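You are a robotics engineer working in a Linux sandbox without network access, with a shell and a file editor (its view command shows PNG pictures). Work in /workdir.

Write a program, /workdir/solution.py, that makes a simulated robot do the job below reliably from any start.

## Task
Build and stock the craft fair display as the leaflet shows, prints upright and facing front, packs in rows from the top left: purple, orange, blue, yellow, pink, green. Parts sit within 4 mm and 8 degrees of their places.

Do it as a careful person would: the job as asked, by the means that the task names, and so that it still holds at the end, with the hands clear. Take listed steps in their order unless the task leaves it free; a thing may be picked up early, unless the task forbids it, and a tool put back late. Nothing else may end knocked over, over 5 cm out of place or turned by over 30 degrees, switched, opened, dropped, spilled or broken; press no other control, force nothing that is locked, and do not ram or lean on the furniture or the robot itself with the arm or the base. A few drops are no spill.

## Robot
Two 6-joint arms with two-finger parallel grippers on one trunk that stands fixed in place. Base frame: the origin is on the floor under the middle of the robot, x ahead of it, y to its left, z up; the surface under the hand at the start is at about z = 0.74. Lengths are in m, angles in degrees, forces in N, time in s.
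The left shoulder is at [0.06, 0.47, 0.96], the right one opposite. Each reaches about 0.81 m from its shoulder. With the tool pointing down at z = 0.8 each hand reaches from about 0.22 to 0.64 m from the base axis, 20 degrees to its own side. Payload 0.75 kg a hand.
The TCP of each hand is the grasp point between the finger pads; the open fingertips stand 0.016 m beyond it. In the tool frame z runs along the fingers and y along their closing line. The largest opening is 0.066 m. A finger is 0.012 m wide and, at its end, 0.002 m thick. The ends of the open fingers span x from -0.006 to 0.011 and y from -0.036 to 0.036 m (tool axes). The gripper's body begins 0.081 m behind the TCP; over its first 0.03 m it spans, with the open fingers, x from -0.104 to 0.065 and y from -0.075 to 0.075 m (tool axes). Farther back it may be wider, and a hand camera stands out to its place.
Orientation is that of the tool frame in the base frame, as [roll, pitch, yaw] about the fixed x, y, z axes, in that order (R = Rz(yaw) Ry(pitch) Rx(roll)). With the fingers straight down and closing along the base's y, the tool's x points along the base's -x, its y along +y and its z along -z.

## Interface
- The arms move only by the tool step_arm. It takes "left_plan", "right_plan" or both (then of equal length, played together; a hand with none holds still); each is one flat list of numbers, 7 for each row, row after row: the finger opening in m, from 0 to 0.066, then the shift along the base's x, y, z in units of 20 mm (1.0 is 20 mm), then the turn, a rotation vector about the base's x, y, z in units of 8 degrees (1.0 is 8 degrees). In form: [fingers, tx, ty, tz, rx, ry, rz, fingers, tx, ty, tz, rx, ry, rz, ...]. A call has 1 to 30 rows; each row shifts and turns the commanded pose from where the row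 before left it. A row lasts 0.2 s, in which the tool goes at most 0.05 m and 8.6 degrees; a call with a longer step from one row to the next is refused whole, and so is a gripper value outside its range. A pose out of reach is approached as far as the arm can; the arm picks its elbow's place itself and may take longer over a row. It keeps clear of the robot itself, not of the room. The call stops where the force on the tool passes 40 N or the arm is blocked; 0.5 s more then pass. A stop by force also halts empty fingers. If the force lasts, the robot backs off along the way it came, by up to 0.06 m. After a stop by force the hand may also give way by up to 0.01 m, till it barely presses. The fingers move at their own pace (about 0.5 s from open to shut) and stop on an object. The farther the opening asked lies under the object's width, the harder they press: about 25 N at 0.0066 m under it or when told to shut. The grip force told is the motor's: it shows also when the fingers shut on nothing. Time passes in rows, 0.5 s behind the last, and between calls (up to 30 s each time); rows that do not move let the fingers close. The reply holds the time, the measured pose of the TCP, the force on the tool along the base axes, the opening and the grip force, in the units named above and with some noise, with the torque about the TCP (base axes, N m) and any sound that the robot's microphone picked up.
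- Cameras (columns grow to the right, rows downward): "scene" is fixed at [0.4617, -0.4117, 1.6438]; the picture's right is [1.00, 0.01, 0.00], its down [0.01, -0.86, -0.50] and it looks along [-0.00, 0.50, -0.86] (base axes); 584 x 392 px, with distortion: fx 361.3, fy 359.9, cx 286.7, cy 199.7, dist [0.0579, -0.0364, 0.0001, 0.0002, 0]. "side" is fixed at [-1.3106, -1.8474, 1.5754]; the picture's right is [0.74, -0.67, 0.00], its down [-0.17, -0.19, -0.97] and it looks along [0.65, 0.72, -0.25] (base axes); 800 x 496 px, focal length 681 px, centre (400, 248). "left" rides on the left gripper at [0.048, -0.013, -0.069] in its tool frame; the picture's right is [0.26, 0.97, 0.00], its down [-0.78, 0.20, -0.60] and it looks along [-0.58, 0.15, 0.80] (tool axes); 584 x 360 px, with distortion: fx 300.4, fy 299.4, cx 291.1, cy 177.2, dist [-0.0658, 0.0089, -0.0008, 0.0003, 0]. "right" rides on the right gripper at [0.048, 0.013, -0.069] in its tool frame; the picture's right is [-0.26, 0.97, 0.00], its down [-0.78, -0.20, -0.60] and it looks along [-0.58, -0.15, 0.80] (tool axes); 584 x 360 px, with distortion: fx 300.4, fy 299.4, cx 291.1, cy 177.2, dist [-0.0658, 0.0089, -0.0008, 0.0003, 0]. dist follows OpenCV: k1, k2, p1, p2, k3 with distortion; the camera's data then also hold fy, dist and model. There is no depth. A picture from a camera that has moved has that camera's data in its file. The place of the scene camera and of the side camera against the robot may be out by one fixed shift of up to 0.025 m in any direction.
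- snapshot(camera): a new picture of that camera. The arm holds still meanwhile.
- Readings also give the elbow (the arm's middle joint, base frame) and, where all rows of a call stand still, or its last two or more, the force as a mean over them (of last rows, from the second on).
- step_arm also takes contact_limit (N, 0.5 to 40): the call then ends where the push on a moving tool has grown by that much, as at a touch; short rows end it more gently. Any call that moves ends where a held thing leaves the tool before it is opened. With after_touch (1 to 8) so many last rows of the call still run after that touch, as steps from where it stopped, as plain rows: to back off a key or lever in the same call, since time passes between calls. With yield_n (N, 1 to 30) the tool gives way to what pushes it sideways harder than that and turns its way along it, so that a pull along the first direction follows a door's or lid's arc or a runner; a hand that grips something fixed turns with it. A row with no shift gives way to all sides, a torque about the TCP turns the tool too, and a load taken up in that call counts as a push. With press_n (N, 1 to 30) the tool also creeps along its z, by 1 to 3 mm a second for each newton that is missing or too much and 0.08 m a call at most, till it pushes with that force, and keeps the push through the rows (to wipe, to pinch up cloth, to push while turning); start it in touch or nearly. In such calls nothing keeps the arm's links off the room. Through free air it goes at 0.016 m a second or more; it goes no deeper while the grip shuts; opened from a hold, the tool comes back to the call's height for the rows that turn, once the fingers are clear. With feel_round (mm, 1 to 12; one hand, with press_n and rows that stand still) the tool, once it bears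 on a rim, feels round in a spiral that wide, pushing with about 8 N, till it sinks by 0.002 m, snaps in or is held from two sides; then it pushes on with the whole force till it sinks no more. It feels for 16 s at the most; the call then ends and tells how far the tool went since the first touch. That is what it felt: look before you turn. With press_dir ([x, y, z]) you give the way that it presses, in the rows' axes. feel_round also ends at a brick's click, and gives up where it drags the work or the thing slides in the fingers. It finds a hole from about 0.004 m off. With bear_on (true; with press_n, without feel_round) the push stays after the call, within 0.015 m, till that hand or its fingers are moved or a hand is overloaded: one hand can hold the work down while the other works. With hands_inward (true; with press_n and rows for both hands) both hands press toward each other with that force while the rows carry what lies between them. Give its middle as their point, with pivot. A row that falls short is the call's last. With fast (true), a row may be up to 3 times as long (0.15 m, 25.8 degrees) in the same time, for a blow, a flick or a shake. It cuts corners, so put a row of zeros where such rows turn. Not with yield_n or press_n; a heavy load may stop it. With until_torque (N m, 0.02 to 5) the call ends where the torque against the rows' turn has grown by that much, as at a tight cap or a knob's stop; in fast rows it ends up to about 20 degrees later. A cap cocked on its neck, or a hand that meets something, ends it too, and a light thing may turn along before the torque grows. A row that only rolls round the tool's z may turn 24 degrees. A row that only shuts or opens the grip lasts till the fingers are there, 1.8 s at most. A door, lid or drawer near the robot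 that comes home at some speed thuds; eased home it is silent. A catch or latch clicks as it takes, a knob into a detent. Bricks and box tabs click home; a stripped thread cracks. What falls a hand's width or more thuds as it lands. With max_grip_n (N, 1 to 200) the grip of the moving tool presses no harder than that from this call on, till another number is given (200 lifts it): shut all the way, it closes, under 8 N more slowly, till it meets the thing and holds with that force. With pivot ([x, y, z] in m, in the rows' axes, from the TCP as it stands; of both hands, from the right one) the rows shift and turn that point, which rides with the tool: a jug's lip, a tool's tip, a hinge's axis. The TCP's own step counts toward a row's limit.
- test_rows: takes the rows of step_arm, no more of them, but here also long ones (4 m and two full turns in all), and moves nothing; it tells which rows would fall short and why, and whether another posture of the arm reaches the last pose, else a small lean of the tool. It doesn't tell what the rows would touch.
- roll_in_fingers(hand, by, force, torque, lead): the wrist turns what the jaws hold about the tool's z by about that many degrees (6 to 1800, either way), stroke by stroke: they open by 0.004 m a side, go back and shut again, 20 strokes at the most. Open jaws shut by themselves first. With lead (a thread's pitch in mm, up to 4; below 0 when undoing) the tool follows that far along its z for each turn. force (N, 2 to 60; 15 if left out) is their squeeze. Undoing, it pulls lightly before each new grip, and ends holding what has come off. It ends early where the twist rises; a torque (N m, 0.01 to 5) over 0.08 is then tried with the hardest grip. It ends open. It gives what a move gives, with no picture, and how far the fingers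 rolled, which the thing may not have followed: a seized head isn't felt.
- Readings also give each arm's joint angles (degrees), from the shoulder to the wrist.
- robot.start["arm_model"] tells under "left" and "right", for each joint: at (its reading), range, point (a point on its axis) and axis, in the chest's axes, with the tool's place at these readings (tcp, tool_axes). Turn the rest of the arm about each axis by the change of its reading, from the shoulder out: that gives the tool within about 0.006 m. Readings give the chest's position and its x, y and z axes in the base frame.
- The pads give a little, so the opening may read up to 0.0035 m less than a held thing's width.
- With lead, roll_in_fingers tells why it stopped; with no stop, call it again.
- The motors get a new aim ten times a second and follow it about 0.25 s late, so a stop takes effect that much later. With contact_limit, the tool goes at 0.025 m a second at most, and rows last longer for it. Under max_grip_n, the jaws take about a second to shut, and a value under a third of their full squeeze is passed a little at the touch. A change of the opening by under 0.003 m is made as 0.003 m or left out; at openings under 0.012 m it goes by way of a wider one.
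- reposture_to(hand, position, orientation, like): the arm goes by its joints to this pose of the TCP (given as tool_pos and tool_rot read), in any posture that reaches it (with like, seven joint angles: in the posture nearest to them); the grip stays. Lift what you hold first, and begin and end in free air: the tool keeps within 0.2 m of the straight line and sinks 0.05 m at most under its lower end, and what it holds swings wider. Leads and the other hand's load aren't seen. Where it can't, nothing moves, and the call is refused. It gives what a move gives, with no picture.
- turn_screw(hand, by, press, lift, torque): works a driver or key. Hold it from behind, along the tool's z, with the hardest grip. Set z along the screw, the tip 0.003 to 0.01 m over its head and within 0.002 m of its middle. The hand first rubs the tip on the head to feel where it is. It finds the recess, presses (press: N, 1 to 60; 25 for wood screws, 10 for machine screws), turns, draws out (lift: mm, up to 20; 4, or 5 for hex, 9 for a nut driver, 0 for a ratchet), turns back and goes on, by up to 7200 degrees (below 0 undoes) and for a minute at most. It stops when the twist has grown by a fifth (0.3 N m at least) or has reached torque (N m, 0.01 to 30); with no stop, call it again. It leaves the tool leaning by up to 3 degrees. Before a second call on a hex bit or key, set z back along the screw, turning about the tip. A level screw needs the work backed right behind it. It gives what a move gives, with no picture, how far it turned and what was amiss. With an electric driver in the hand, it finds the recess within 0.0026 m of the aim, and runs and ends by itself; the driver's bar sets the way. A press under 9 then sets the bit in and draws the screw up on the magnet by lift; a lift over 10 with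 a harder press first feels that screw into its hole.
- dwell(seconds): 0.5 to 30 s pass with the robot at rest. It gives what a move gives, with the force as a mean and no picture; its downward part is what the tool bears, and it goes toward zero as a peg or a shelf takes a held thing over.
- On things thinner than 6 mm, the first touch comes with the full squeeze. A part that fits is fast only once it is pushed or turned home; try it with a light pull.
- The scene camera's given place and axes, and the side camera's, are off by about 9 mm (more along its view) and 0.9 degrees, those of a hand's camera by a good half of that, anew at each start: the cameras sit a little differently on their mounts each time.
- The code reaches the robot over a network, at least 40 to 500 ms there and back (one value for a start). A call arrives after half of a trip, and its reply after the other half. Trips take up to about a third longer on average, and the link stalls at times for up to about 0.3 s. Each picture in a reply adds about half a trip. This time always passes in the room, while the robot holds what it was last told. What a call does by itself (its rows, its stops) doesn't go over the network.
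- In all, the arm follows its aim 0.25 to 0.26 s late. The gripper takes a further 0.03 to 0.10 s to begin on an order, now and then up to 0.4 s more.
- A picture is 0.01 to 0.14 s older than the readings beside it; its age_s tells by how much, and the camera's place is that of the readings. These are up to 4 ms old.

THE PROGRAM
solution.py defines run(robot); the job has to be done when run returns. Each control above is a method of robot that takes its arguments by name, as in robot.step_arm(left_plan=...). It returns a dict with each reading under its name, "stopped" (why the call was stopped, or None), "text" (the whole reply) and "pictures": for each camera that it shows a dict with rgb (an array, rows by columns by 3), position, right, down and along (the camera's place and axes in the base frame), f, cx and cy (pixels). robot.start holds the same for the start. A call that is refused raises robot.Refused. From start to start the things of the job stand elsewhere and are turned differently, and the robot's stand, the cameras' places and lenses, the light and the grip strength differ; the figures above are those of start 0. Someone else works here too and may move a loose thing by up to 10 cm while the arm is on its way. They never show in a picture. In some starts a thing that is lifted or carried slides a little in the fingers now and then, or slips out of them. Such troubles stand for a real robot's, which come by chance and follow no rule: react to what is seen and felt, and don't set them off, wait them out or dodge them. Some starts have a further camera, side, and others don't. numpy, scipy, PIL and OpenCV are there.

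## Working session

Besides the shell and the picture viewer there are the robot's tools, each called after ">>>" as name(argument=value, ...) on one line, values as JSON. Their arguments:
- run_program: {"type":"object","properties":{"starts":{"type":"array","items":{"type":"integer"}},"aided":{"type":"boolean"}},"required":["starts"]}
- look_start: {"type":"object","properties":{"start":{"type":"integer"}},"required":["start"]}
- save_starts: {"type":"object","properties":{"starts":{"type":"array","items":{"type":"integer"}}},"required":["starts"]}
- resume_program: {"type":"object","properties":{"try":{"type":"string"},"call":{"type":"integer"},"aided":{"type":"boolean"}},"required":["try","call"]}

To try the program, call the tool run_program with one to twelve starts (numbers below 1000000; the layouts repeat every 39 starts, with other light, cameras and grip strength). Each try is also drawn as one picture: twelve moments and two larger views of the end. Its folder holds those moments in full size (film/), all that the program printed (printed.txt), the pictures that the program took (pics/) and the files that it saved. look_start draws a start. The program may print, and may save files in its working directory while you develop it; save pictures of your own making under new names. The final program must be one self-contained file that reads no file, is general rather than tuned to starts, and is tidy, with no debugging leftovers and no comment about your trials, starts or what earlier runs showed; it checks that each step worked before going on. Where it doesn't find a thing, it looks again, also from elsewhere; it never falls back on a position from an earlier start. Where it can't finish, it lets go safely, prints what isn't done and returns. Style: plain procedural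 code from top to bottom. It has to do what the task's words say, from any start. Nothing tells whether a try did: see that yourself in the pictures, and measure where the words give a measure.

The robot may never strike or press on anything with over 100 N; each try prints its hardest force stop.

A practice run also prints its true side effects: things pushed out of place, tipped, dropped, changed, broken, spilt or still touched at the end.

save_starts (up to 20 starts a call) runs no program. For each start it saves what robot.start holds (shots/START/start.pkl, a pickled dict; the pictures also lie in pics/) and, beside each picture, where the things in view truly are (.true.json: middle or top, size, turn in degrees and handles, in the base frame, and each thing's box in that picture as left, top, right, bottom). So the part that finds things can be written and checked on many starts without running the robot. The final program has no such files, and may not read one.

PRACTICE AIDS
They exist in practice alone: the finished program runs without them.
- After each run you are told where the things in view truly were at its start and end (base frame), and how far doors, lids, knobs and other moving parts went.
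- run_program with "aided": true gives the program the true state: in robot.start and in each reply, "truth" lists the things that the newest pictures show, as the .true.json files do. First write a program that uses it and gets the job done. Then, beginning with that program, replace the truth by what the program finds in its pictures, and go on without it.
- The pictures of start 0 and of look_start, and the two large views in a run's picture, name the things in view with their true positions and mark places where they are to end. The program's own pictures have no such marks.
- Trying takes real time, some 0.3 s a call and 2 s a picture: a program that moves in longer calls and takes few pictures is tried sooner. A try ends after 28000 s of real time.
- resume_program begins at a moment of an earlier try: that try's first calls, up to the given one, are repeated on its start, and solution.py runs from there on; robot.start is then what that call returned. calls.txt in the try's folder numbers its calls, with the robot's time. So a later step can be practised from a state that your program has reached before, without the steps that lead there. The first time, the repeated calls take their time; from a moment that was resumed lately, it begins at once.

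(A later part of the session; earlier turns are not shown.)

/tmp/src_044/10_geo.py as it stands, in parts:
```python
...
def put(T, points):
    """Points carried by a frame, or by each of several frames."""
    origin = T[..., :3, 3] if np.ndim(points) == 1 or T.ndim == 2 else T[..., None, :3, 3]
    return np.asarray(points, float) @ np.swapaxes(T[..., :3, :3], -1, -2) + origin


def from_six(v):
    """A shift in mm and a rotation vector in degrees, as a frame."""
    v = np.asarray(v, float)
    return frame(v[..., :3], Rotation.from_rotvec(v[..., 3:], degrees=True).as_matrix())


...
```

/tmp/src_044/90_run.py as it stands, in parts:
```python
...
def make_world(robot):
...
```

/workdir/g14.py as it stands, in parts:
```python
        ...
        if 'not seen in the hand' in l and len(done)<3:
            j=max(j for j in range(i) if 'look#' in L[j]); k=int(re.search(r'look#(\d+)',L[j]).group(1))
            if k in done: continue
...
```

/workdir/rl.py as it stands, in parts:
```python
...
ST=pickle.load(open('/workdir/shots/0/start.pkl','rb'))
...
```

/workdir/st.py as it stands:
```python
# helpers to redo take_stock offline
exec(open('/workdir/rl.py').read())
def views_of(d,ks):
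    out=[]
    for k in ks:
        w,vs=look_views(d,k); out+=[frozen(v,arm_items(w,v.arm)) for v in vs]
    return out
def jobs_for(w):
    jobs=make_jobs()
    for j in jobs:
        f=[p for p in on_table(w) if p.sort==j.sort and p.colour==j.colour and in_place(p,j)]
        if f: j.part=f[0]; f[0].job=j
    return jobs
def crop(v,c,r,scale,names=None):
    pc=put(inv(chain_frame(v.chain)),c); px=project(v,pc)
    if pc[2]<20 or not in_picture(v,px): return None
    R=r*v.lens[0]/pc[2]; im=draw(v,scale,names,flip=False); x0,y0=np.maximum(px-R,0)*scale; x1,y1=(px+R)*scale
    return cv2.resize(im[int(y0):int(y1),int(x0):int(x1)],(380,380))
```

>>> run_program(starts=[40,41,42,43,44,45,46,47,48,49,50,51])

```text
start 40: the program ran to its end; ended at 439 s after 164 calls; force stops 0; side effects: none; picture: runs/044_start40/film.png
truly, at the start (base frame, m): stepped side middle [0.511, -0.149, 0.831], turned -90.0 degrees; stepped side middle [0.511, -0.197, 0.831], turned -90.0 degrees; slotted shelf middle [0.38, 0.37, 0.759], turned -88.0 degrees; slotted shelf middle [0.435, 0.368, 0.759], turned -90.0 degrees; slotted shelf middle [0.49, 0.366, 0.759], turned -92.0 degrees; navy sign middle [0.58, 0.366, 0.782], turned -90.0 degrees; pink sticker pack middle [0.57, -0.259, 0.781], turned -90.0 degrees; green sticker pack middle [0.38, -0.337, 0.781], turned -90.0 degrees; blue sticker pack middle [0.57, -0.337, 0.781], turned -90.0 degrees; yellow sticker pack middle [0.475, -0.259, 0.781], turned -90.0 degrees; purple sticker pack middle [0.38, -0.259, 0.781], turned -90.0 degrees; orange sticker pack middle [0.475, -0.337, 0.781], turned -90.0 degrees; price tag middle [0.365, 0.186, 0.78], turned -90.0 degrees; purple tester spray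 middle [0.344, -0.214, 0.799], turned 93.0 degrees; display base middle [0.495, 0.056, 0.755], turned -90.0 degrees; display board middle [0.465, 0.056, 0.752], turned -90.0 degrees
truly, at the end (base frame, m): stepped side middle [0.511, -0.149, 0.831], turned -90.0 degrees; stepped side middle [0.511, -0.197, 0.831], turned -90.0 degrees; slotted shelf middle [0.38, 0.37, 0.759], turned -88.0 degrees; slotted shelf middle [0.435, 0.368, 0.759], turned -90.0 degrees; slotted shelf middle [0.49, 0.366, 0.759], turned -92.0 degrees; navy sign middle [0.58, 0.367, 0.782], turned -90.0 degrees; pink sticker pack middle [0.57, -0.259, 0.781], turned -90.0 degrees; green sticker pack middle [0.38, -0.337, 0.781], turned -90.0 degrees; blue sticker pack middle [0.57, -0.337, 0.781], turned -90.0 degrees; yellow sticker pack middle [0.475, -0.259, 0.781], turned -90.0 degrees; purple sticker pack middle [0.38, -0.259, 0.781], turned -90.0 degrees; orange sticker pack middle [0.476, -0.336, 0.781], turned -90.0 degrees; price tag middle [0.365, 0.186, 0.78], turned -90.0 degrees; purple tester spray middle [0.344, -0.214, 0.799], turned 93.0 degrees; display board middle [0.465, 0.056, 0.752], turned -90.0 degrees; display base middle [0.495, 0.056, 0.755], turned -90.0 degrees
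== sign OK setbacks 1 slid 0 8 s placed
== pack 4 OK setbacks 1 slid 0 8 s placed
== tag OK setbacks 1 slid 0 11 s placed
purple pack: the pack 1 needs another grip
purple pack: the pack 1 is held another way round
== pack 1 OK setbacks 3 slid 0 203 s placed
== side 2 OK setbacks 1 slid 0 15 s placed
sim 438 s, real 936 s, cpu 127 s, from 13:35:36, calls 164, done 0

start 41: the program ran to its end; ended at 400 s after 195 calls; force stops 0; side effects: none; picture: runs/044_start41/film.png
truly, at the start (base frame, m): stepped side middle [0.511, -0.149, 0.831], turned -90.0 degrees; stepped side middle [0.511, -0.197, 0.831], turned -90.0 degrees; slotted shelf middle [0.38, 0.37, 0.759], turned -88.0 degrees; slotted shelf middle [0.325, 0.27, 0.759], turned -95.0 degrees; slotted shelf middle [0.469, 0.467, 0.759], turned -103.0 degrees; navy sign middle [0.58, 0.366, 0.782], turned -90.0 degrees; pink sticker pack middle [0.57, -0.259, 0.781], turned -90.0 degrees; green sticker pack middle [0.38, -0.337, 0.781], turned -90.0 degrees; blue sticker pack middle [0.57, -0.337, 0.781], turned -90.0 degrees; yellow sticker pack middle [0.475, -0.259, 0.781], turned -90.0 degrees; purple sticker pack middle [0.38, -0.259, 0.781], turned -90.0 degrees; orange sticker pack middle [0.475, -0.337, 0.781], turned -90.0 degrees; price tag middle [0.365, 0.186, 0.78], turned -90.0 degrees; purple tester spray middle [0.354, 0.05, 0.799], turned -18.0 degrees; display board middle [0.465, 0.056, 0.752], turned -90.0 degrees; display base middle [0.495, 0.056, 0.755], turned -90.0 degrees
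truly, at the end (base frame, m): stepped side middle [0.511, -0.149, 0.831], turned -90.0 degrees; stepped side middle [0.511, -0.197, 0.831], turned -90.0 degrees; slotted shelf middle [0.38, 0.37, 0.759], turned -88.0 degrees; slotted shelf middle [0.325, 0.27, 0.759], turned -95.0 degrees; slotted shelf middle [0.469, 0.467, 0.759], turned -103.0 degrees; navy sign middle [0.58, 0.365, 0.782], turned -90.0 degrees; pink sticker pack middle [0.564, -0.249, 0.793], turned -90.0 degrees; green sticker pack middle [0.38, -0.336, 0.781], turned -90.0 degrees; blue sticker pack middle [0.57, -0.337, 0.781], turned -90.0 degrees; yellow sticker pack middle [0.475, -0.259, 0.781], turned -90.0 degrees; purple sticker pack middle [0.38, -0.259, 0.781], turned -90.0 degrees; orange sticker pack middle [0.475, -0.337, 0.781], turned -90.0 degrees; price tag middle [0.365, 0.185, 0.78], turned -89.0 degrees; purple tester spray middle [0.354, 0.05, 0.799], turned -18.0 degrees; display board middle [0.465, 0.056, 0.752], turned -90.0 degrees; display base middle [0.495, 0.056, 0.755], turned -90.0 degrees
== sign OK setbacks 1 slid 0 6 s placed
== pack 2 OK setbacks 1 slid 0 81 s placed
== tag OK setbacks 1 slid 0 139 s placed
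== pack 5 OK setbacks 1 slid 0 11 s placed
== side 1 OK setbacks 1 slid 0 7 s placed
sim 399 s, real 897 s, cpu 116 s, from 13:34:34, calls 195, done 0

start 42: the program ran to its end; ended at 279 s after 129 calls; force stops 0; side effects: none; picture: runs/044_start42/film.png
truly, at the start (base frame, m): stepped side middle [0.511, -0.149, 0.831], turned -90.0 degrees; stepped side middle [0.511, -0.197, 0.831], turned -90.0 degrees; slotted shelf middle [0.341, 0.382, 0.759], turned 113.0 degrees; slotted shelf middle [0.435, 0.368, 0.759], turned -90.0 degrees; slotted shelf middle [0.49, 0.366, 0.759], turned -92.0 degrees; navy sign middle [0.58, 0.366, 0.782], turned -90.0 degrees; pink sticker pack middle [0.57, -0.259, 0.781], turned -90.0 degrees; green sticker pack middle [0.38, -0.337, 0.781], turned -90.0 degrees; blue sticker pack middle [0.57, -0.337, 0.781], turned -90.0 degrees; yellow sticker pack middle [0.475, -0.259, 0.781], turned -90.0 degrees; purple sticker pack middle [0.38, -0.259, 0.781], turned -90.0 degrees; orange sticker pack middle [0.475, -0.337, 0.781], turned -90.0 degrees; price tag middle [0.365, 0.186, 0.78], turned -90.0 degrees; purple tester spray middle [0.317, -0.085, 0.799], turned -83.0 degrees; display board middle [0.465, 0.056, 0.752], turned -90.0 degrees; display base middle [0.495, 0.056, 0.755], turned -90.0 degrees
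truly, at the end (base frame, m): stepped side middle [0.511, -0.149, 0.831], turned -90.0 degrees; stepped side middle [0.51, -0.197, 0.831], turned -90.0 degrees; slotted shelf middle [0.341, 0.382, 0.759], turned 113.0 degrees; slotted shelf middle [0.435, 0.368, 0.759], turned -90.0 degrees; slotted shelf middle [0.49, 0.366, 0.759], turned -92.0 degrees; navy sign middle [0.58, 0.366, 0.782], turned -90.0 degrees; pink sticker pack middle [0.57, -0.259, 0.781], turned -90.0 degrees; green sticker pack middle [0.38, -0.337, 0.781], turned -90.0 degrees; blue sticker pack middle [0.57, -0.337, 0.781], turned -90.0 degrees; yellow sticker pack middle [0.475, -0.259, 0.781], turned -90.0 degrees; purple sticker pack middle [0.38, -0.258, 0.781], turned -90.0 degrees; orange sticker pack middle [0.475, -0.337, 0.781], turned -90.0 degrees; price tag middle [0.365, 0.185, 0.78], turned -90.0 degrees; purple tester spray middle [0.317, -0.085, 0.799], turned -83.0 degrees; display base middle [0.495, 0.056, 0.755], turned -90.0 degrees; display board middle [0.465, 0.056, 0.752], turned -90.0 degrees
== sign OK setbacks 1 slid 0 7 s placed
== pack 1 OK setbacks 1 slid 0 10 s placed
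== tag OK setbacks 1 slid 0 105 s placed
== pack 2 OK setbacks 1 slid 0 7 s placed
== side 2 OK setbacks 1 slid 0 11 s placed
sim 278 s, real 712 s, cpu 99 s, from 13:34:58, calls 129, done 0

start 43: the program ran to its end; ended at 1653 s after 724 calls; force stops 0; side effects: none; picture: runs/044_start43/film.png
truly, at the start (base frame, m): stepped side middle [0.511, -0.149, 0.831], turned -90.0 degrees; stepped side middle [0.511, -0.197, 0.831], turned -90.0 degrees; slotted shelf middle [0.349, 0.371, 0.759], turned 75.0 degrees; slotted shelf middle [0.545, 0.411, 0.759], turned 90.0 degrees; slotted shelf middle [0.623, 0.444, 0.759], turned -95.0 degrees; navy sign middle [0.58, 0.366, 0.782], turned -90.0 degrees; pink sticker pack middle [0.57, -0.259, 0.781], turned -90.0 degrees; green sticker pack middle [0.38, -0.337, 0.781], turned -90.0 degrees; blue sticker pack middle [0.57, -0.337, 0.781], turned -90.0 degrees; yellow sticker pack middle [0.475, -0.259, 0.781], turned -90.0 degrees; purple sticker pack middle [0.38, -0.259, 0.781], turned -90.0 degrees; orange sticker pack middle [0.475, -0.337, 0.781], turned -90.0 degrees; price tag middle [0.365, 0.186, 0.78], turned -90.0 degrees; purple tester spray middle [0.357, -0.11, 0.799], turned -170.0 degrees; display base middle [0.495, 0.056, 0.755], turned -90.0 degrees; display board middle [0.465, 0.056, 0.752], turned -90.0 degrees
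truly, at the end (base frame, m): stepped side middle [0.511, -0.139, 0.831], turned -90.0 degrees; stepped side middle [0.512, -0.197, 0.831], turned -90.0 degrees; slotted shelf middle [0.35, 0.371, 0.759], turned 75.0 degrees; slotted shelf middle [0.546, 0.411, 0.759], turned 90.0 degrees; slotted shelf middle [0.624, 0.444, 0.759], turned -95.0 degrees; navy sign middle [0.581, 0.366, 0.782], turned -90.0 degrees; pink sticker pack middle [0.57, -0.259, 0.781], turned -90.0 degrees; green sticker pack middle [0.381, -0.337, 0.781], turned -90.0 degrees; blue sticker pack middle [0.571, -0.337, 0.781], turned -90.0 degrees; yellow sticker pack middle [0.435, 0.345, 0.778], turned 178.0 degrees; purple sticker pack middle [0.381, -0.259, 0.781], turned -90.0 degrees; orange sticker pack middle [0.476, -0.337, 0.781], turned -90.0 degrees; price tag middle [0.392, 0.187, 0.763], turned -91.0 degrees; purple tester spray middle [0.357, -0.111, 0.799], turned -170.0 degrees; display base middle [0.496, 0.056, 0.755], turned -90.0 degrees; display board middle [0.466, 0.056, 0.752], turned -90.0 degrees
== sign OK setbacks 1 slid 0 98 s placed
yellow pack: the pack 3 needs another grip
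yellow pack: no way to take the part
yellow pack: no way to take the part
yellow pack: no way to take the part
yellow pack: no way to take the part
yellow pack: no way to take the part
== pack 3 FAILED setbacks 7 slid 0 240 s loose
price tag: the tag is not seen where it was
price tag: the tag is not seen where it was
price tag: the tag is held another way round
price tag: the tag does not go in
price tag: the tag does not go in
price tag: the tag does not go in
== tag FAILED setbacks 7 slid 2 614 s held
== pack 5 OK setbacks 1 slid 0 178 s placed
== side 2 OK setbacks 1 slid 0 230 s placed
sim 1652 s, real 3480 s, cpu 534 s, from 13:34:29, calls 724, done 0

start 44: the program ran to its end; ended at 483 s after 200 calls; force stops 0; side effects: none; picture: runs/044_start44/film.png
truly, at the start (base frame, m): stepped side middle [0.511, -0.149, 0.831], turned -90.0 degrees; stepped side middle [0.511, -0.197, 0.831], turned -90.0 degrees; slotted shelf middle [0.331, 0.425, 0.759], turned 103.0 degrees; slotted shelf middle [0.435, 0.368, 0.759], turned -90.0 degrees; slotted shelf middle [0.531, 0.39, 0.759], turned -88.0 degrees; navy sign middle [0.58, 0.366, 0.782], turned -90.0 degrees; pink sticker pack middle [0.57, -0.259, 0.781], turned -90.0 degrees; green sticker pack middle [0.38, -0.337, 0.781], turned -90.0 degrees; blue sticker pack middle [0.57, -0.337, 0.781], turned -90.0 degrees; yellow sticker pack middle [0.475, -0.259, 0.781], turned -90.0 degrees; purple sticker pack middle [0.38, -0.259, 0.781], turned -90.0 degrees; orange sticker pack middle [0.475, -0.337, 0.781], turned -90.0 degrees; price tag middle [0.365, 0.186, 0.78], turned -90.0 degrees; purple tester spray middle [0.309, -0.34, 0.799], turned 142.0 degrees; display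 board middle [0.465, 0.056, 0.752], turned -90.0 degrees; display base middle [0.495, 0.056, 0.755], turned -90.0 degrees
truly, at the end (base frame, m): stepped side middle [0.511, -0.149, 0.831], turned -90.0 degrees; stepped side middle [0.512, -0.197, 0.831], turned -90.0 degrees; slotted shelf middle [0.331, 0.425, 0.759], turned 103.0 degrees; slotted shelf middle [0.435, 0.368, 0.759], turned -90.0 degrees; slotted shelf middle [0.531, 0.39, 0.759], turned -88.0 degrees; navy sign middle [0.58, 0.366, 0.782], turned -90.0 degrees; pink sticker pack middle [0.57, -0.258, 0.781], turned -90.0 degrees; green sticker pack middle [0.38, -0.338, 0.781], turned -90.0 degrees; blue sticker pack middle [0.57, -0.337, 0.781], turned -90.0 degrees; yellow sticker pack middle [0.475, -0.259, 0.781], turned -90.0 degrees; purple sticker pack middle [0.38, -0.259, 0.781], turned -90.0 degrees; orange sticker pack middle [0.475, -0.337, 0.781], turned -90.0 degrees; price tag middle [0.365, 0.187, 0.78], turned -90.0 degrees; purple tester spray middle [0.309, -0.34, 0.799], turned 142.0 degrees; display base middle [0.495, 0.056, 0.755], turned -90.0 degrees; display board middle [0.465, 0.056, 0.752], turned -90.0 degrees
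== sign OK setbacks 1 slid 0 11 s placed
== pack 1 OK setbacks 1 slid 0 19 s placed
== tag OK setbacks 1 slid 0 9 s placed
pink pack: the pack 5 is not seen where it was
== pack 5 OK setbacks 2 slid 0 200 s placed
== side 2 OK setbacks 1 slid 0 66 s placed
sim 482 s, real 1035 s, cpu 127 s, from 13:34:57, calls 200, done 0

start 45: the program ran to its end; ended at 695 s after 310 calls; force stops 0; side effects: none; picture: runs/044_start45/film.png
truly, at the start (base frame, m): stepped side middle [0.461, -0.049, 0.831], turned -90.0 degrees; stepped side middle [0.461, -0.097, 0.831], turned -90.0 degrees; slotted shelf middle [0.599, 0.535, 0.75], turned -90.0 degrees; slotted shelf middle [0.385, 0.468, 0.759], turned -90.0 degrees; slotted shelf middle [0.476, 0.55, 0.759], turned 78.0 degrees; navy sign middle [0.53, 0.466, 0.782], turned -90.0 degrees; pink sticker pack middle [0.52, -0.159, 0.781], turned -90.0 degrees; green sticker pack middle [0.33, -0.237, 0.781], turned -90.0 degrees; blue sticker pack middle [0.52, -0.237, 0.781], turned -90.0 degrees; yellow sticker pack middle [0.425, -0.159, 0.781], turned -90.0 degrees; purple sticker pack middle [0.33, -0.159, 0.781], turned -90.0 degrees; orange sticker pack middle [0.425, -0.237, 0.781], turned -90.0 degrees; price tag middle [0.315, 0.286, 0.78], turned -90.0 degrees; purple tester spray middle [0.57, 0.019, 0.799], turned -24.0 degrees; blue mask filter middle [0.69, -0.62, 0.903], its own corners [[0.645, -0.564, 0.903], [0.655, -0.683, 0.903], [0.735, -0.676, 0.903], [0.725, -0.557, 0.903]], 100% lying open; display base middle [0.445, 0.156, 0.755], turned -90.0 degrees
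truly, at the end (base frame, m): stepped side middle [0.461, -0.049, 0.831], turned -90.0 degrees; stepped side middle [0.461, -0.097, 0.831], turned -90.0 degrees; slotted shelf middle [0.599, 0.535, 0.75], turned -90.0 degrees; slotted shelf middle [0.385, 0.468, 0.759], turned -90.0 degrees; slotted shelf middle [0.476, 0.55, 0.759], turned 78.0 degrees; navy sign middle [0.53, 0.465, 0.782], turned -90.0 degrees; pink sticker pack middle [0.52, -0.158, 0.781], turned -90.0 degrees; green sticker pack middle [0.33, -0.236, 0.781], turned -90.0 degrees; blue sticker pack middle [0.52, -0.237, 0.781], turned -90.0 degrees; yellow sticker pack middle [0.425, -0.159, 0.781], turned -90.0 degrees; purple sticker pack middle [0.33, -0.159, 0.781], turned -90.0 degrees; orange sticker pack middle [0.425, -0.237, 0.781], turned -90.0 degrees; price tag middle [0.315, 0.286, 0.78], turned -90.0 degrees; purple tester spray middle [0.57, 0.019, 0.799], turned -24.0 degrees; display base middle [0.445, 0.156, 0.755], turned -90.0 degrees; display board middle [0.415, 0.156, 0.752], turned -90.0 degrees
== sign OK setbacks 1 slid 0 136 s placed
== pack 5 OK setbacks 1 slid 0 7 s placed
== tag OK setbacks 1 slid 0 153 s placed
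== pack 2 OK setbacks 1 slid 0 113 s placed
== side 1 OK setbacks 1 slid 0 132 s placed
sim 694 s, real 1456 s, cpu 205 s, from 13:35:34, calls 310, done 0

start 46: the program ran to its end; ended at 1096 s after 431 calls; force stops 0; side effects: none; picture: runs/044_start46/film.png
truly, at the start (base frame, m): stepped side middle [0.511, -0.099, 0.831], turned -90.0 degrees; stepped side middle [0.511, -0.147, 0.831], turned -90.0 degrees; slotted shelf middle [0.331, 0.266, 0.759], turned -85.0 degrees; slotted shelf middle [0.62, 0.452, 0.759], turned -88.0 degrees; slotted shelf middle [0.518, 0.479, 0.759], turned -93.0 degrees; navy sign middle [0.58, 0.416, 0.782], turned -90.0 degrees; pink sticker pack middle [0.57, -0.209, 0.781], turned -90.0 degrees; green sticker pack middle [0.38, -0.287, 0.781], turned -90.0 degrees; blue sticker pack middle [0.57, -0.287, 0.781], turned -90.0 degrees; yellow sticker pack middle [0.475, -0.209, 0.781], turned -90.0 degrees; purple sticker pack middle [0.38, -0.209, 0.781], turned -90.0 degrees; orange sticker pack middle [0.475, -0.287, 0.781], turned -90.0 degrees; price tag middle [0.365, 0.236, 0.78], turned -90.0 degrees; purple tester spray middle [0.309, -0.25, 0.799], turned 152.0 degrees; display board middle [0.465, 0.106, 0.752], turned -90.0 degrees; display base middle [0.495, 0.106, 0.755], turned -90.0 degrees
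truly, at the end (base frame, m): stepped side middle [0.511, -0.092, 0.831], turned -90.0 degrees; stepped side middle [0.51, -0.147, 0.831], turned -90.0 degrees; slotted shelf middle [0.331, 0.266, 0.759], turned -85.0 degrees; slotted shelf middle [0.62, 0.452, 0.759], turned -88.0 degrees; slotted shelf middle [0.518, 0.479, 0.759], turned -93.0 degrees; navy sign middle [0.61, 0.4, 0.772], turned -89.0 degrees; pink sticker pack middle [0.573, -0.21, 0.781], turned -90.0 degrees; green sticker pack middle [0.38, -0.286, 0.781], turned -90.0 degrees; blue sticker pack middle [0.57, -0.287, 0.781], turned -90.0 degrees; yellow sticker pack middle [0.476, -0.21, 0.781], turned -90.0 degrees; purple sticker pack middle [0.38, -0.209, 0.781], turned -90.0 degrees; orange sticker pack middle [0.475, -0.287, 0.781], turned -90.0 degrees; price tag middle [0.365, 0.236, 0.78], turned -90.0 degrees; purple tester spray middle [0.309, -0.25, 0.799], turned 153.0 degrees; yellow t-shirt middle [0.829, 0.536, 0.777], its own corners (two of the hem, then the upper outer ends) [[0.763, 0.538, 0.745], [0.823, 0.539, 0.746], [0.864, 0.44, 0.745], [0.774, 0.613, 0.75]], the middle of its top edge [0.913, 0.535, 0.753], 19% lying open
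sign: no way to take the part
sign: no way to take the part
sign: no way to take the part
sign: no way to take the part
sign: no way to take the part
sign: no way to take the part
== sign FAILED setbacks 7 slid 0 193 s loose
green pack: the pack 2 is held another way round
== pack 2 OK setbacks 2 slid 0 222 s placed
== tag OK setbacks 1 slid 0 102 s placed
yellow pack: the pack 3 had to be slid to where it can be taken
== pack 3 OK setbacks 2 slid 1 198 s placed
== side 2 OK setbacks 1 slid 0 216 s placed
sim 1095 s, real 2174 s, cpu 427 s, from 13:34:30, calls 431, done 0

start 47: the program ran to its end; ended at 528 s after 237 calls; force stops 0; side effects: none; picture: runs/044_start47/film.png
truly, at the start (base frame, m): stepped side middle [0.511, -0.149, 0.831], turned -90.0 degrees; stepped side middle [0.511, -0.197, 0.831], turned -90.0 degrees; slotted shelf middle [0.38, 0.37, 0.759], turned -88.0 degrees; slotted shelf middle [0.321, 0.362, 0.759], turned -91.0 degrees; slotted shelf middle [0.498, 0.353, 0.759], turned -57.0 degrees; navy sign middle [0.58, 0.366, 0.782], turned -90.0 degrees; pink sticker pack middle [0.57, -0.259, 0.781], turned -90.0 degrees; green sticker pack middle [0.38, -0.337, 0.781], turned -90.0 degrees; blue sticker pack middle [0.57, -0.337, 0.781], turned -90.0 degrees; yellow sticker pack middle [0.475, -0.259, 0.781], turned -90.0 degrees; purple sticker pack middle [0.38, -0.259, 0.781], turned -90.0 degrees; orange sticker pack middle [0.475, -0.337, 0.781], turned -90.0 degrees; price tag middle [0.365, 0.186, 0.78], turned -90.0 degrees; purple tester spray middle [0.325, -0.35, 0.799], turned 17.0 degrees; display board middle [0.465, 0.056, 0.752], turned -90.0 degrees; display base middle [0.495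, 0.056, 0.755], turned -90.0 degrees
truly, at the end (base frame, m): stepped side middle [0.511, -0.149, 0.831], turned -90.0 degrees; stepped side middle [0.511, -0.197, 0.831], turned -90.0 degrees; slotted shelf middle [0.38, 0.37, 0.759], turned -88.0 degrees; slotted shelf middle [0.321, 0.362, 0.759], turned -91.0 degrees; slotted shelf middle [0.488, 0.399, 0.759], turned -57.0 degrees; navy sign middle [0.58, 0.366, 0.782], turned -90.0 degrees; pink sticker pack middle [0.57, -0.259, 0.781], turned -90.0 degrees; green sticker pack middle [0.38, -0.337, 0.781], turned -90.0 degrees; blue sticker pack middle [0.57, -0.337, 0.781], turned -90.0 degrees; yellow sticker pack middle [0.475, -0.259, 0.781], turned -90.0 degrees; purple sticker pack middle [0.38, -0.257, 0.786], turned -90.0 degrees; orange sticker pack middle [0.475, -0.336, 0.781], turned -90.0 degrees; price tag middle [0.363, 0.186, 0.78], turned -90.0 degrees; purple tester spray middle [0.325, -0.35, 0.799], turned 17.0 degrees; display base middle [0.495, 0.056, 0.755], turned -90.0 degrees; display board middle [0.465, 0.056, 0.752], turned -90.0 degrees
sign: the sign does not sit right
== sign OK setbacks 2 slid 0 193 s placed
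== pack 1 OK setbacks 1 slid 0 70 s placed
== tag OK setbacks 1 slid 0 66 s placed
== pack 4 OK setbacks 1 slid 0 14 s placed
== side 1 OK setbacks 1 slid 0 8 s placed
sim 527 s, real 1155 s, cpu 132 s, from 13:35:04, calls 237, done 0

start 48: the program ran to its end; ended at 885 s after 364 calls; force stops 0; side effects: none; picture: runs/044_start48/film.png
truly, at the start (base frame, m): stepped side middle [0.511, -0.149, 0.831], turned -90.0 degrees; stepped side middle [0.511, -0.197, 0.831], turned -90.0 degrees; slotted shelf middle [0.337, 0.373, 0.759], turned 65.0 degrees; slotted shelf middle [0.426, 0.433, 0.759], turned 89.0 degrees; slotted shelf middle [0.648, 0.325, 0.75], turned 90.0 degrees; navy sign middle [0.58, 0.366, 0.782], turned -90.0 degrees; pink sticker pack middle [0.57, -0.259, 0.781], turned -90.0 degrees; green sticker pack middle [0.38, -0.337, 0.781], turned -90.0 degrees; blue sticker pack middle [0.57, -0.337, 0.781], turned -90.0 degrees; yellow sticker pack middle [0.475, -0.259, 0.781], turned -90.0 degrees; purple sticker pack middle [0.38, -0.259, 0.781], turned -90.0 degrees; orange sticker pack middle [0.475, -0.337, 0.781], turned -90.0 degrees; price tag middle [0.365, 0.186, 0.78], turned -90.0 degrees; purple tester spray middle [0.317, -0.276, 0.799], turned -115.0 degrees; display board middle [0.465, 0.056, 0.752], turned -90.0 degrees; display base middle [0.495, 0.056, 0.755], turned -90.0 degrees
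truly, at the end (base frame, m): stepped side middle [0.51, -0.149, 0.831], turned -90.0 degrees; stepped side middle [0.511, -0.197, 0.831], turned -90.0 degrees; slotted shelf middle [0.337, 0.373, 0.759], turned 65.0 degrees; slotted shelf middle [0.426, 0.433, 0.759], turned 88.0 degrees; slotted shelf middle [0.649, 0.325, 0.75], turned 91.0 degrees; navy sign middle [0.454, 0.269, 0.78], turned -13.0 degrees; pink sticker pack middle [0.57, -0.259, 0.781], turned -90.0 degrees; green sticker pack middle [0.38, -0.337, 0.781], turned -90.0 degrees; blue sticker pack middle [0.57, -0.337, 0.781], turned -90.0 degrees; yellow sticker pack middle [0.475, -0.258, 0.781], turned -90.0 degrees; purple sticker pack middle [0.38, -0.258, 0.781], turned -90.0 degrees; orange sticker pack middle [0.473, -0.337, 0.781], turned -90.0 degrees; price tag middle [0.365, 0.186, 0.78], turned -90.0 degrees; purple tester spray middle [0.317, -0.276, 0.799], turned -115.0 degrees
sign: the sign is not seen where it was
sign: the sign is not seen where it was
sign: the sign is not seen where it was
sign: the sign had to be slid to where it can be taken
sign: the sign is held another way round
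sign: the sign is held another way round
== sign FAILED setbacks 7 slid 4 316 s held
== pack 4 OK setbacks 1 slid 0 13 s placed
price tag: the part is not found
price tag: the tag needs another grip
== tag OK setbacks 3 slid 0 263 s placed
== pack 1 OK setbacks 1 slid 0 105 s placed
== side 1 OK setbacks 1 slid 0 7 s placed
sim 885 s, real 1781 s, cpu 320 s, from 13:35:36, calls 364, done 0

start 49: the program ran to its end; ended at 1372 s after 436 calls; force stops 0; side effects: none; picture: runs/044_start49/film.png
truly, at the start (base frame, m): stepped side middle [0.511, -0.099, 0.831], turned -90.0 degrees; stepped side middle [0.511, -0.147, 0.831], turned -90.0 degrees; slotted shelf middle [0.311, 0.472, 0.759], turned -80.0 degrees; slotted shelf middle [0.435, 0.418, 0.759], turned -90.0 degrees; slotted shelf middle [0.49, 0.416, 0.759], turned -92.0 degrees; navy sign middle [0.58, 0.416, 0.782], turned -90.0 degrees; pink sticker pack middle [0.57, -0.209, 0.781], turned -90.0 degrees; green sticker pack middle [0.38, -0.287, 0.781], turned -90.0 degrees; blue sticker pack middle [0.57, -0.287, 0.781], turned -90.0 degrees; yellow sticker pack middle [0.475, -0.209, 0.781], turned -90.0 degrees; purple sticker pack middle [0.38, -0.209, 0.781], turned -90.0 degrees; orange sticker pack middle [0.475, -0.287, 0.781], turned -90.0 degrees; price tag middle [0.365, 0.236, 0.78], turned -90.0 degrees; purple tester spray middle [0.324, 0.078, 0.799], turned -134.0 degrees; display base middle [0.495, 0.106, 0.755], turned -90.0 degrees; white mask filter middle [0.72, -0.85, 0.903], its own corners [[0.689, -0.785, 0.903], [0.672, -0.904, 0.903], [0.751, -0.915, 0.903], [0.768, -0.796, 0.903]], 100% lying open
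truly, at the end (base frame, m): stepped side middle [0.512, -0.098, 0.831], turned -90.0 degrees; stepped side middle [0.511, -0.157, 0.831], turned -90.0 degrees; slotted shelf middle [0.311, 0.472, 0.759], turned -80.0 degrees; slotted shelf middle [0.435, 0.418, 0.759], turned -90.0 degrees; slotted shelf middle [0.49, 0.416, 0.759], turned -92.0 degrees; navy sign middle [0.58, 0.415, 0.782], turned -90.0 degrees; pink sticker pack middle [0.57, -0.209, 0.781], turned -90.0 degrees; green sticker pack middle [0.38, -0.287, 0.781], turned -90.0 degrees; blue sticker pack middle [0.57, -0.287, 0.781], turned -90.0 degrees; yellow sticker pack middle [0.506, -0.202, 0.759], turned -93.0 degrees; purple sticker pack middle [0.38, -0.209, 0.781], turned -90.0 degrees; orange sticker pack middle [0.475, -0.288, 0.781], turned -90.0 degrees; price tag middle [0.366, 0.236, 0.78], turned -90.0 degrees; purple tester spray middle [0.324, 0.078, 0.799], turned -134.0 degrees; yellow t-shirt middle [0.829, 0.536, 0.777], its own corners (two of the hem, then the upper outer ends) [[0.763, 0.537, 0.745], [0.823, 0.539, 0.746], [0.864, 0.44, 0.745], [0.774, 0.613, 0.75]], the middle of its top edge [0.913, 0.534, 0.753], 19% lying open; green shirt basket middle [0.825, 0.531, 0.776], turned -90.0 degrees
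sign: the sign had to be slid to where it can be taken
== sign OK setbacks 2 slid 1 262 s placed
== pack 4 OK setbacks 1 slid 0 10 s placed
== tag OK setbacks 1 slid 0 171 s placed
yellow pack: the pack 3 is not seen where it was
yellow pack: the part is not found
yellow pack: the part is not found
yellow pack: the part is not found
yellow pack: no way to take the part
yellow pack: no way to take the part
== pack 3 FAILED setbacks 7 slid 0 606 s loose
== side 1 OK setbacks 1 slid 0 140 s placed
sim 1371 s, real 2378 s, cpu 472 s, from 13:34:33, calls 436, done 0

start 50: the program ran to its end; ended at 647 s after 264 calls; force stops 0; side effects: none; picture: runs/044_start50/film.png
truly, at the start (base frame, m): stepped side middle [0.511, -0.149, 0.831], turned -90.0 degrees; stepped side middle [0.511, -0.197, 0.831], turned -90.0 degrees; slotted shelf middle [0.326, 0.423, 0.759], turned 55.0 degrees; slotted shelf middle [0.321, 0.138, 0.759], turned -81.0 degrees; slotted shelf middle [0.534, 0.429, 0.759], turned 88.0 degrees; navy sign middle [0.58, 0.366, 0.782], turned -90.0 degrees; pink sticker pack middle [0.57, -0.259, 0.781], turned -90.0 degrees; green sticker pack middle [0.38, -0.337, 0.781], turned -90.0 degrees; blue sticker pack middle [0.57, -0.337, 0.781], turned -90.0 degrees; yellow sticker pack middle [0.475, -0.259, 0.781], turned -90.0 degrees; purple sticker pack middle [0.38, -0.259, 0.781], turned -90.0 degrees; orange sticker pack middle [0.475, -0.337, 0.781], turned -90.0 degrees; price tag middle [0.365, 0.186, 0.78], turned -90.0 degrees; purple tester spray middle [0.324, -0.126, 0.799], turned -109.0 degrees; display board middle [0.465, 0.056, 0.752], turned -90.0 degrees; display base middle [0.495, 0.056,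 0.755], turned -90.0 degrees
truly, at the end (base frame, m): stepped side middle [0.511, -0.139, 0.831], turned -90.0 degrees; stepped side middle [0.511, -0.196, 0.831], turned -90.0 degrees; slotted shelf middle [0.326, 0.423, 0.759], turned 55.0 degrees; slotted shelf middle [0.321, 0.138, 0.759], turned -81.0 degrees; slotted shelf middle [0.534, 0.429, 0.759], turned 88.0 degrees; navy sign middle [0.62, 0.366, 0.754], turned -90.0 degrees; pink sticker pack middle [0.573, -0.259, 0.781], turned -90.0 degrees; green sticker pack middle [0.412, -0.337, 0.758], turned -90.0 degrees; blue sticker pack middle [0.57, -0.338, 0.781], turned -90.0 degrees; yellow sticker pack middle [0.475, -0.259, 0.781], turned -90.0 degrees; purple sticker pack middle [0.38, -0.259, 0.781], turned -90.0 degrees; orange sticker pack middle [0.475, -0.337, 0.781], turned -90.0 degrees; price tag middle [0.365, 0.186, 0.78], turned -90.0 degrees; purple tester spray middle [0.324, -0.126, 0.799], turned -109.0 degrees; display base middle [0.495, 0.056, 0.755], turned -90.0 degrees; display board middle [0.465, 0.056, 0.752], turned -90.0 degrees
sign: no way to take the part
sign: no way to take the part
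sign: no way to take the part
sign: no way to take the part
sign: no way to take the part
sign: no way to take the part
== sign FAILED setbacks 7 slid 0 128 s loose
== pack 5 OK setbacks 1 slid 0 14 s placed
price tag: the tag needs another grip
== tag OK setbacks 2 slid 0 144 s placed
== pack 2 OK setbacks 1 slid 0 8 s placed
== side 2 OK setbacks 1 slid 0 178 s placed
sim 646 s, real 1365 s, cpu 210 s, from 13:35:00, calls 264, done 0

start 51: the program ran to its end; ended at 449 s after 211 calls; force stops 0; side effects: none; picture: runs/044_start51/film.png
truly, at the start (base frame, m): stepped side middle [0.511, -0.149, 0.831], turned -90.0 degrees; stepped side middle [0.511, -0.197, 0.831], turned -90.0 degrees; slotted shelf middle [0.544, 0.398, 0.759], turned -89.0 degrees; slotted shelf middle [0.435, 0.368, 0.759], turned -90.0 degrees; slotted shelf middle [0.333, 0.372, 0.759], turned -85.0 degrees; navy sign middle [0.58, 0.366, 0.782], turned -90.0 degrees; pink sticker pack middle [0.57, -0.259, 0.781], turned -90.0 degrees; green sticker pack middle [0.38, -0.337, 0.781], turned -90.0 degrees; blue sticker pack middle [0.57, -0.337, 0.781], turned -90.0 degrees; yellow sticker pack middle [0.475, -0.259, 0.781], turned -90.0 degrees; purple sticker pack middle [0.38, -0.259, 0.781], turned -90.0 degrees; orange sticker pack middle [0.475, -0.337, 0.781], turned -90.0 degrees; price tag middle [0.365, 0.186, 0.78], turned -90.0 degrees; purple tester spray middle [0.317, -0.329, 0.799], turned 50.0 degrees; display base middle [0.495, 0.056, 0.755], turned -90.0 degrees; display board middle [0.465, 0.056, 0.752], turned -90.0 degrees
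truly, at the end (base frame, m): stepped side middle [0.512, -0.149, 0.838], turned -90.0 degrees; stepped side middle [0.511, -0.197, 0.831], turned -90.0 degrees; slotted shelf middle [0.544, 0.398, 0.759], turned -89.0 degrees; slotted shelf middle [0.435, 0.368, 0.759], turned -90.0 degrees; slotted shelf middle [0.333, 0.372, 0.759], turned -85.0 degrees; navy sign middle [0.582, 0.366, 0.782], turned -90.0 degrees; pink sticker pack middle [0.57, -0.259, 0.781], turned -90.0 degrees; green sticker pack middle [0.38, -0.336, 0.781], turned -90.0 degrees; blue sticker pack middle [0.57, -0.337, 0.781], turned -90.0 degrees; yellow sticker pack middle [0.475, -0.26, 0.781], turned -90.0 degrees; purple sticker pack middle [0.38, -0.259, 0.781], turned -90.0 degrees; orange sticker pack middle [0.475, -0.337, 0.781], turned -90.0 degrees; price tag middle [0.365, 0.187, 0.78], turned -91.0 degrees; purple tester spray middle [0.317, -0.329, 0.799], turned 50.0 degrees; display base middle [0.495, 0.056, 0.755], turned -90.0 degrees; display board middle [0.465, 0.056, 0.752], turned -90.0 degrees
== sign OK setbacks 1 slid 0 7 s placed
== pack 2 OK setbacks 1 slid 0 150 s placed
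== tag OK setbacks 1 slid 0 125 s placed
== pack 3 OK setbacks 1 slid 0 7 s placed
== side 1 OK setbacks 1 slid 0 8 s placed
sim 449 s, real 1037 s, cpu 135 s, from 13:35:41, calls 211, done 0
```

```bash
cd /workdir && cp /tmp/final_035.py solution.py && cp -r src /tmp/src_044 && show(){ echo "=== $1 $2"; grep -n "DROPPED\|RESULT\| SLIDE\|PICK_UP\|SETBACK in [a-z_]* \|^ *[0-9.]*         \(sign\|pack\|tag\|side\)" runs/044_start$1/log.txt | grep -v "in do_job" | awk "/DROPPED $2/,/RESULT $2/" | cut -c1-135; }; show 43 "pack 3"; show 46 sign; show 50 sign; show 49 "pack 3"; show 50 "pack 2"; show 41 "pack 5"; show 51 "side 1"
```

```text
=== 43 pack 3
127: 190.8 DROPPED pack 3 from 54.638961190224286
176: 311.0         pack 3 loose [ -79.6 -255.7   -0.5] [-74.3   5.7 178.8]
180: 311.0         sign placed [ 86.1 311.    1. ] [-0.7 -0.3 -0. ]
182: 311.0 PICK_UP pack 3 right cost 37.2 lean0 sink7 w60 p[11  0 16] a[-1.  0. -0.] c[-0.  0.  1.] real 758
187: 344.1 SETBACK in pick_up the pack 3 needs another grip
201: 358.7         pack 3 loose [ -49.9 -223.9    2.6] [-84.5 -13.5  89.7]
205: 358.7         sign placed [ 86.1 311.    1. ] [-0.7 -0.3 -0. ]
220: 379.8         pack 3 loose [ -49.9 -223.9    2.6] [-84.5 -13.5  89.7]
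224: 379.8         sign placed [ 86.1 311.    1. ] [-0.7 -0.3 -0. ]
239: 398.1         pack 3 loose [ -49.9 -223.9    2.6] [-84.5 -13.5  89.7]
243: 398.1         sign placed [ 86.1 311.    1. ] [-0.7 -0.3 -0. ]
256: 409.1         pack 3 loose [ -49.3 -223.5    3.3] [-83.5 -13.8  90.7]
260: 409.1         sign placed [ 86.1 311.    1. ] [-0.7 -0.3 -0. ]
273: 421.0         pack 3 loose [ -49.3 -223.5    3.3] [-83.5 -13.8  90.7]
277: 421.0         sign placed [ 86.1 311.    1. ] [-0.7 -0.3 -0. ]
289: 432.1         pack 3 loose [ -49.3 -223.5    3.3] [-83.5 -13.8  90.7]
293: 432.1         sign placed [ 86.1 311.    1. ] [-0.7 -0.3 -0. ]
295: 432.1 RESULT pack 3 False
=== 46 sign
37:  70.7 DROPPED sign from 80.25940621010415
76: 103.5         sign loose [-175.4  -38.9   -8. ] [-91.    0.8  -0.4]
106: 167.3         sign loose [-175.4  -38.9   -8. ] [-91.    0.8  -0.4]
122: 199.5         sign loose [-176.2  -38.9   -9.7] [-91.4  -0.3  -0.1]
142: 216.0         sign loose [-176.1  -38.9  -10.4] [-90.6   0.   -0.2]
158: 232.8         sign loose [-175.8  -38.9  -10.3] [-89.9  -0.1  -0.1]
174: 245.4         sign loose [-176.1  -38.9  -10.4] [-90.1  -0.2  -0.1]
194: 264.9         sign loose [-175.9  -38.9   -9.3] [-90.1  -0.6  -0.1]
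196: 264.9 RESULT sign False
=== 50 sign
35:  75.0 DROPPED sign from 37.41455338276998
67: 109.6         sign loose [ 91.3 309.   -1.4] [ -94.9   -0.1 -179.7]
83: 143.7         sign loose [ 87.5 308.5  -2.9] [ -90.8    0.1 -179.8]
99: 156.8         sign loose [ 86.5 310.1  -2.5] [-89.7   0.3 179.9]
115: 168.1         sign loose [ 89.3 309.8  -3. ] [ -90.8    0.1 -179.8]
131: 180.1         sign loose [ 88.5 310.9  -3.2] [ -90.3   -0.3 -179.6]
147: 192.4         sign loose [ 88.7 309.8  -2.9] [ -90.    -0.6 -179.3]
163: 204.4         sign loose [ 88.7 311.5  -3.4] [-90.6   0.2 179.8]
165: 204.4 RESULT sign False
=== 49 pack 3
338: 592.1 DROPPED pack 3 from 67.67006404221925
369: 642.4         pack 3 loose [  16.8 -497.6  154.1] [89.5  0.9 47.6]
370: 642.4         pack 4 placed [ -20.5 -393.5    2. ] [0.2 0.1 0.1]
374: 642.4         sign placed [ 84.8 309.4   1.6] [ 0.  -0.1  0. ]
376: 642.4         tag placed [-129.6  129.9    1.8] [ 0.1 -0.1  0. ]
377: 642.4 PICK_UP pack 3 right cost 18.2 lean0 sink7 w60 p[-11   0  31] a[0.97 0.   0.26] c[ 0.26  0.   -0.97] real 1260
382: 668.5 SETBACK in pick_up the pack 3 is not seen where it was
420: 775.0         pack 4 placed [ -20.5 -393.5    2. ] [0.2 0.1 0.1]
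424: 775.0         sign placed [ 84.8 309.4   1.6] [ 0.  -0.1  0. ]
426: 775.0         tag placed [-129.6  129.9    1.8] [ 0.1 -0.1  0. ]
467: 922.3         pack 4 placed [ -20.5 -393.5    2. ] [0.2 0.1 0.1]
471: 922.3         sign placed [ 84.8 309.4   1.6] [ 0.  -0.1  0. ]
473: 922.3         tag placed [-129.6  129.9    1.8] [ 0.1 -0.1  0. ]
518:1076.2         pack 4 placed [ -20.5 -393.5    2. ] [0.2 0.1 0.1]
522:1076.2         sign placed [ 84.8 309.4   1.6] [ 0.  -0.1  0. ]
524:1076.2         tag placed [-129.6  129.9    1.8] [ 0.1 -0.1  0. ]
553:1153.1         pack 3 loose [-190.4 -405.6   -3.6] [-89.3  -1.2 179.9]
554:1153.1         pack 4 placed [ -20.5 -393.5    2. ] [0.2 0.1 0.1]
558:1153.1         sign placed [ 84.8 309.4   1.6] [ 0.  -0.1  0. ]
560:1153.1         tag placed [-129.6  129.9    1.8] [ 0.1 -0.1  0. ]
572:1185.3         pack 3 loose [-190.2 -405.6   -3.5] [ -90.1   -0.1 -180. ]
573:1185.3         pack 4 placed [ -20.5 -393.5    2. ] [0.2 0.1 0.1]
577:1185.3         sign placed [ 84.8 309.4   1.6] [ 0.  -0.1  0. ]
579:1185.3         tag placed [-129.6  129.9    1.8] [ 0.1 -0.1  0. ]
591:1200.0         pack 3 loose [-189.9 -405.    -3.1] [ -89.8    1.2 -180. ]
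592:1200.0         pack 4 placed [ -20.5 -393.5    2. ] [0.2 0.1 0.1]
596:1200.0         sign placed [ 84.8 309.4   1.6] [ 0.  -0.1  0. ]
598:1200.0         tag placed [-129.6  129.9    1.8] [ 0.1 -0.1  0. ]
599:1200.0 RESULT pack 3 False
=== 50 pack 2
347: 429.0 DROPPED pack 2 from 41.75243267949898
361: 438.8         pack 5 placed [  75.9 -315.8    1.9] [ 4.2  0.  -0. ]
365: 438.8         sign loose [ 88.8 309.8  -4.4] [ -90.     0.1 -179.9]
367: 438.8         tag placed [-130.2  129.8    1.6] [-0.1 -0.2 -0.3]
368: 438.8 RESULT pack 2 True
=== 41 pack 5
266: 354.3 DROPPED pack 5 from 86.00414769705607
282: 366.9         pack 2 placed [-114.7 -392.2    2. ] [-0.4 -0.1  0.1]
286: 366.9         sign placed [ 85.2 309.6   2.2] [-0.3  0.2 -0. ]
288: 366.9         tag placed [-130.1  129.     2. ] [0.  0.  0.3]
289: 366.9 RESULT pack 5 True
=== 51 side 1
321: 439.4 DROPPED side 1 from 69.63958288139008
335: 448.8         pack 2 placed [-114.7 -392.2    2.1] [-0.1  0.1 -0.3]
336: 448.8         pack 3 placed [ -20.1 -315.     2. ] [-0.   0.1  0. ]
340: 448.8         sign placed [ 85.4 310.    1.9] [ 3.5 -0.1 -0.1]
342: 448.8         tag placed [-130.   131.4    1.8] [-0.   0.1 -0.6]
343: 448.8 RESULT side 1 True
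```

```bash
cd /workdir && cat > dl.py <<'E'
import glob,re,sys,pickle
exec(open('st.py').read())
np.set_printoptions(precision=0,suppress=True,linewidth=200)
for f in sorted(glob.glob(f'runs/{sys.argv[1]}_start*/log.txt')):
    name=None; d=None
    for l in open(f):
        m=re.search(r'DROPPED (.*) from (\d+)',l)
        if m: name,up,best,first,lookn=m[1],m[2],None,None,None
        if not name: continue
        m=re.search(r'look#(\d+)',l)
        if m: lookn=int(m[1])
        m=re.match(r'\s*[\d.]+\s+'+name+r' (loose|stored|placed) ([\d.]+)/(\d+) at \[(.*?)\]',l)
        if m and float(m[2])>.75 and best is None: best=(m[1],from_six(np.array(m[4].split(),float)),m[2],lookn)
        m=re.search(r'RESULT .* (True|False)',l)
        if m:
            if best:
                w=make_world(Bag(start=ST)); p=next(p for p in w.parts if p.name==name); T=best[1]; n=T[:3,p.kind.shape.half.argmin()]
                print(f[9:16],name.ljust(7),up.rjust(3),m[1][0],best[0],best[2],'look',best[3],'centre-home',put(T,p.kind.shape.centre)-p.home.goal[:3,3]*[1,1,0],'normal',n.round(2)*100,'z',T[:3,2]*100)
            name=None
E
OMP_NUM_THREADS=1 python dl.py 044
```

```text
start40 pack 1   90 T loose 0.95 look 36 centre-home [-7. 21. 44.] normal [-100.    1.    0.] z [  -1. -100.    1.]
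start41 pack 2   76 T placed 1.00 look 24 centre-home [ 3.  0. 39.] normal [100.  -1.  -8.] z [ 8. 20. 98.]
start41 tag      80 T loose 0.99 look 44 centre-home [ 29. -48.   9.] normal [-33.   2. -94.] z [  -9. -100.    1.]
start42 tag      57 T loose 0.96 look 30 centre-home [-8. -1. 44.] normal [100.  -1.   0.] z [  0.   1. 100.]
start43 sign     66 T loose 0.79 look 18 centre-home [-8. -3. 48.] normal [100.   0.  -0.] z [ -0.   0. 100.]
start43 pack 3   54 F loose 0.80 look 47 centre-home [-30.  58.   3.] normal [-23.   5.  97.] z [  -3. -100.    4.]
start43 pack 5   49 T loose 1.00 look 171 centre-home [-33.   6.   9.] normal [-26.  -1.  97.] z [-97.  -0. -26.]
start43 side 2   39 T placed 0.97 look 207 centre-home [ 2. -0. 83.] normal [  0. 100.   0.] z [ -0.   0. 100.]
start44 pack 5   64 T loose 0.94 look 43 centre-home [40. -4.  7.] normal [-32.  -0. -95.] z [ 95.  -1. -32.]
start44 side 2   55 T placed 0.88 look 59 centre-home [ 5. -1. 84.] normal [ -1. 100.  -0.] z [  8.   0. 100.]
start45 sign     66 T loose 0.97 look 18 centre-home [29. -2. 16.] normal [  -8.   -0. -100.] z [100.   3.  -8.]
start45 tag      63 T loose 1.00 look 45 centre-home [-36.  -2.   8.] normal [-30.   1.  95.] z [-95.   2. -30.]
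start45 pack 2   75 T loose 0.96 look 68 centre-home [ 7.  4. 45.] normal [100.  -2.  -1.] z [  1.  -1. 100.]
start45 side 1   99 T placed 0.88 look 93 centre-home [ 1. -0. 83.] normal [  0. 100.   0.] z [  0.  -0. 100.]
start46 pack 2   93 T loose 1.00 look 65 centre-home [-20.  -2.  33.] normal [56. -2. 83.] z [ 83.  -4. -56.]
start46 tag      32 T loose 0.95 look 90 centre-home [12. -1. 37.] normal [ 91.  -0. -41.] z [41.  0. 91.]
start46 pack 3   93 T loose 1.00 look 112 centre-home [46. 10.  2.] normal [  -2.    0. -100.] z [100.   0.  -2.]
start46 side 2   69 T loose 0.76 look 151 centre-home [ 24. -41.  59.] normal [-26.  46.  85.] z [ 41. -74.  53.]
start47 sign     66 T placed 0.92 look 23 centre-home [ 0. -1. 37.] normal [100.  -0.   1.] z [ -1.  -2. 100.]
start47 pack 1   62 T placed 0.85 look 42 centre-home [-3. -0. 33.] normal [100.  -0.   7.] z [ -7.  -1. 100.]
start47 tag      90 T placed 0.84 look 55 centre-home [-2. -0. 32.] normal [100.   1.   3.] z [ -3.   1. 100.]
start48 sign     15 F loose 0.91 look 34 centre-home [ 22. -24.  12.] normal [-43.   1. -90.] z [ 90.  -4. -43.]
start48 tag      43 T loose 0.99 look 95 centre-home [27.  2. 15.] normal [  -1.    0. -100.] z [100.   2.  -1.]
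start48 pack 1   96 T loose 0.92 look 121 centre-home [ 3.  1. 39.] normal [100.  -0. -10.] z [ 9. 21. 97.]
start49 sign     82 T loose 0.92 look 19 centre-home [-35.  -9.  11.] normal [-30.   0.  95.] z [-95.   0. -30.]
start49 tag      76 T loose 1.00 look 56 centre-home [-34. -93.   1.] normal [  0.   0. 100.] z [99. 11. -0.]
start49 side 1   26 T placed 0.78 look 164 centre-home [ 2.  0. 83.] normal [  0. 100.  -0.] z [  0.  -0. 100.]
start50 tag      55 T loose 0.95 look 60 centre-home [-27.  -1.  20.] normal [19.  4. 98.] z [-98.  -3.  19.]
start50 side 2   66 T loose 0.89 look 99 centre-home [ 5. 31. 86.] normal [  5.  91. -41.] z [-4. 41. 91.]
start51 pack 2   38 T loose 1.00 look 26 centre-home [32.  1. 11.] normal [-28.  -0. -96.] z [ 96.  -0. -28.]
start51 tag      90 T loose 0.82 look 48 centre-home [31. -4. 15.] normal [  -0.   -1. -100.] z [100.   3.  -0.]
```

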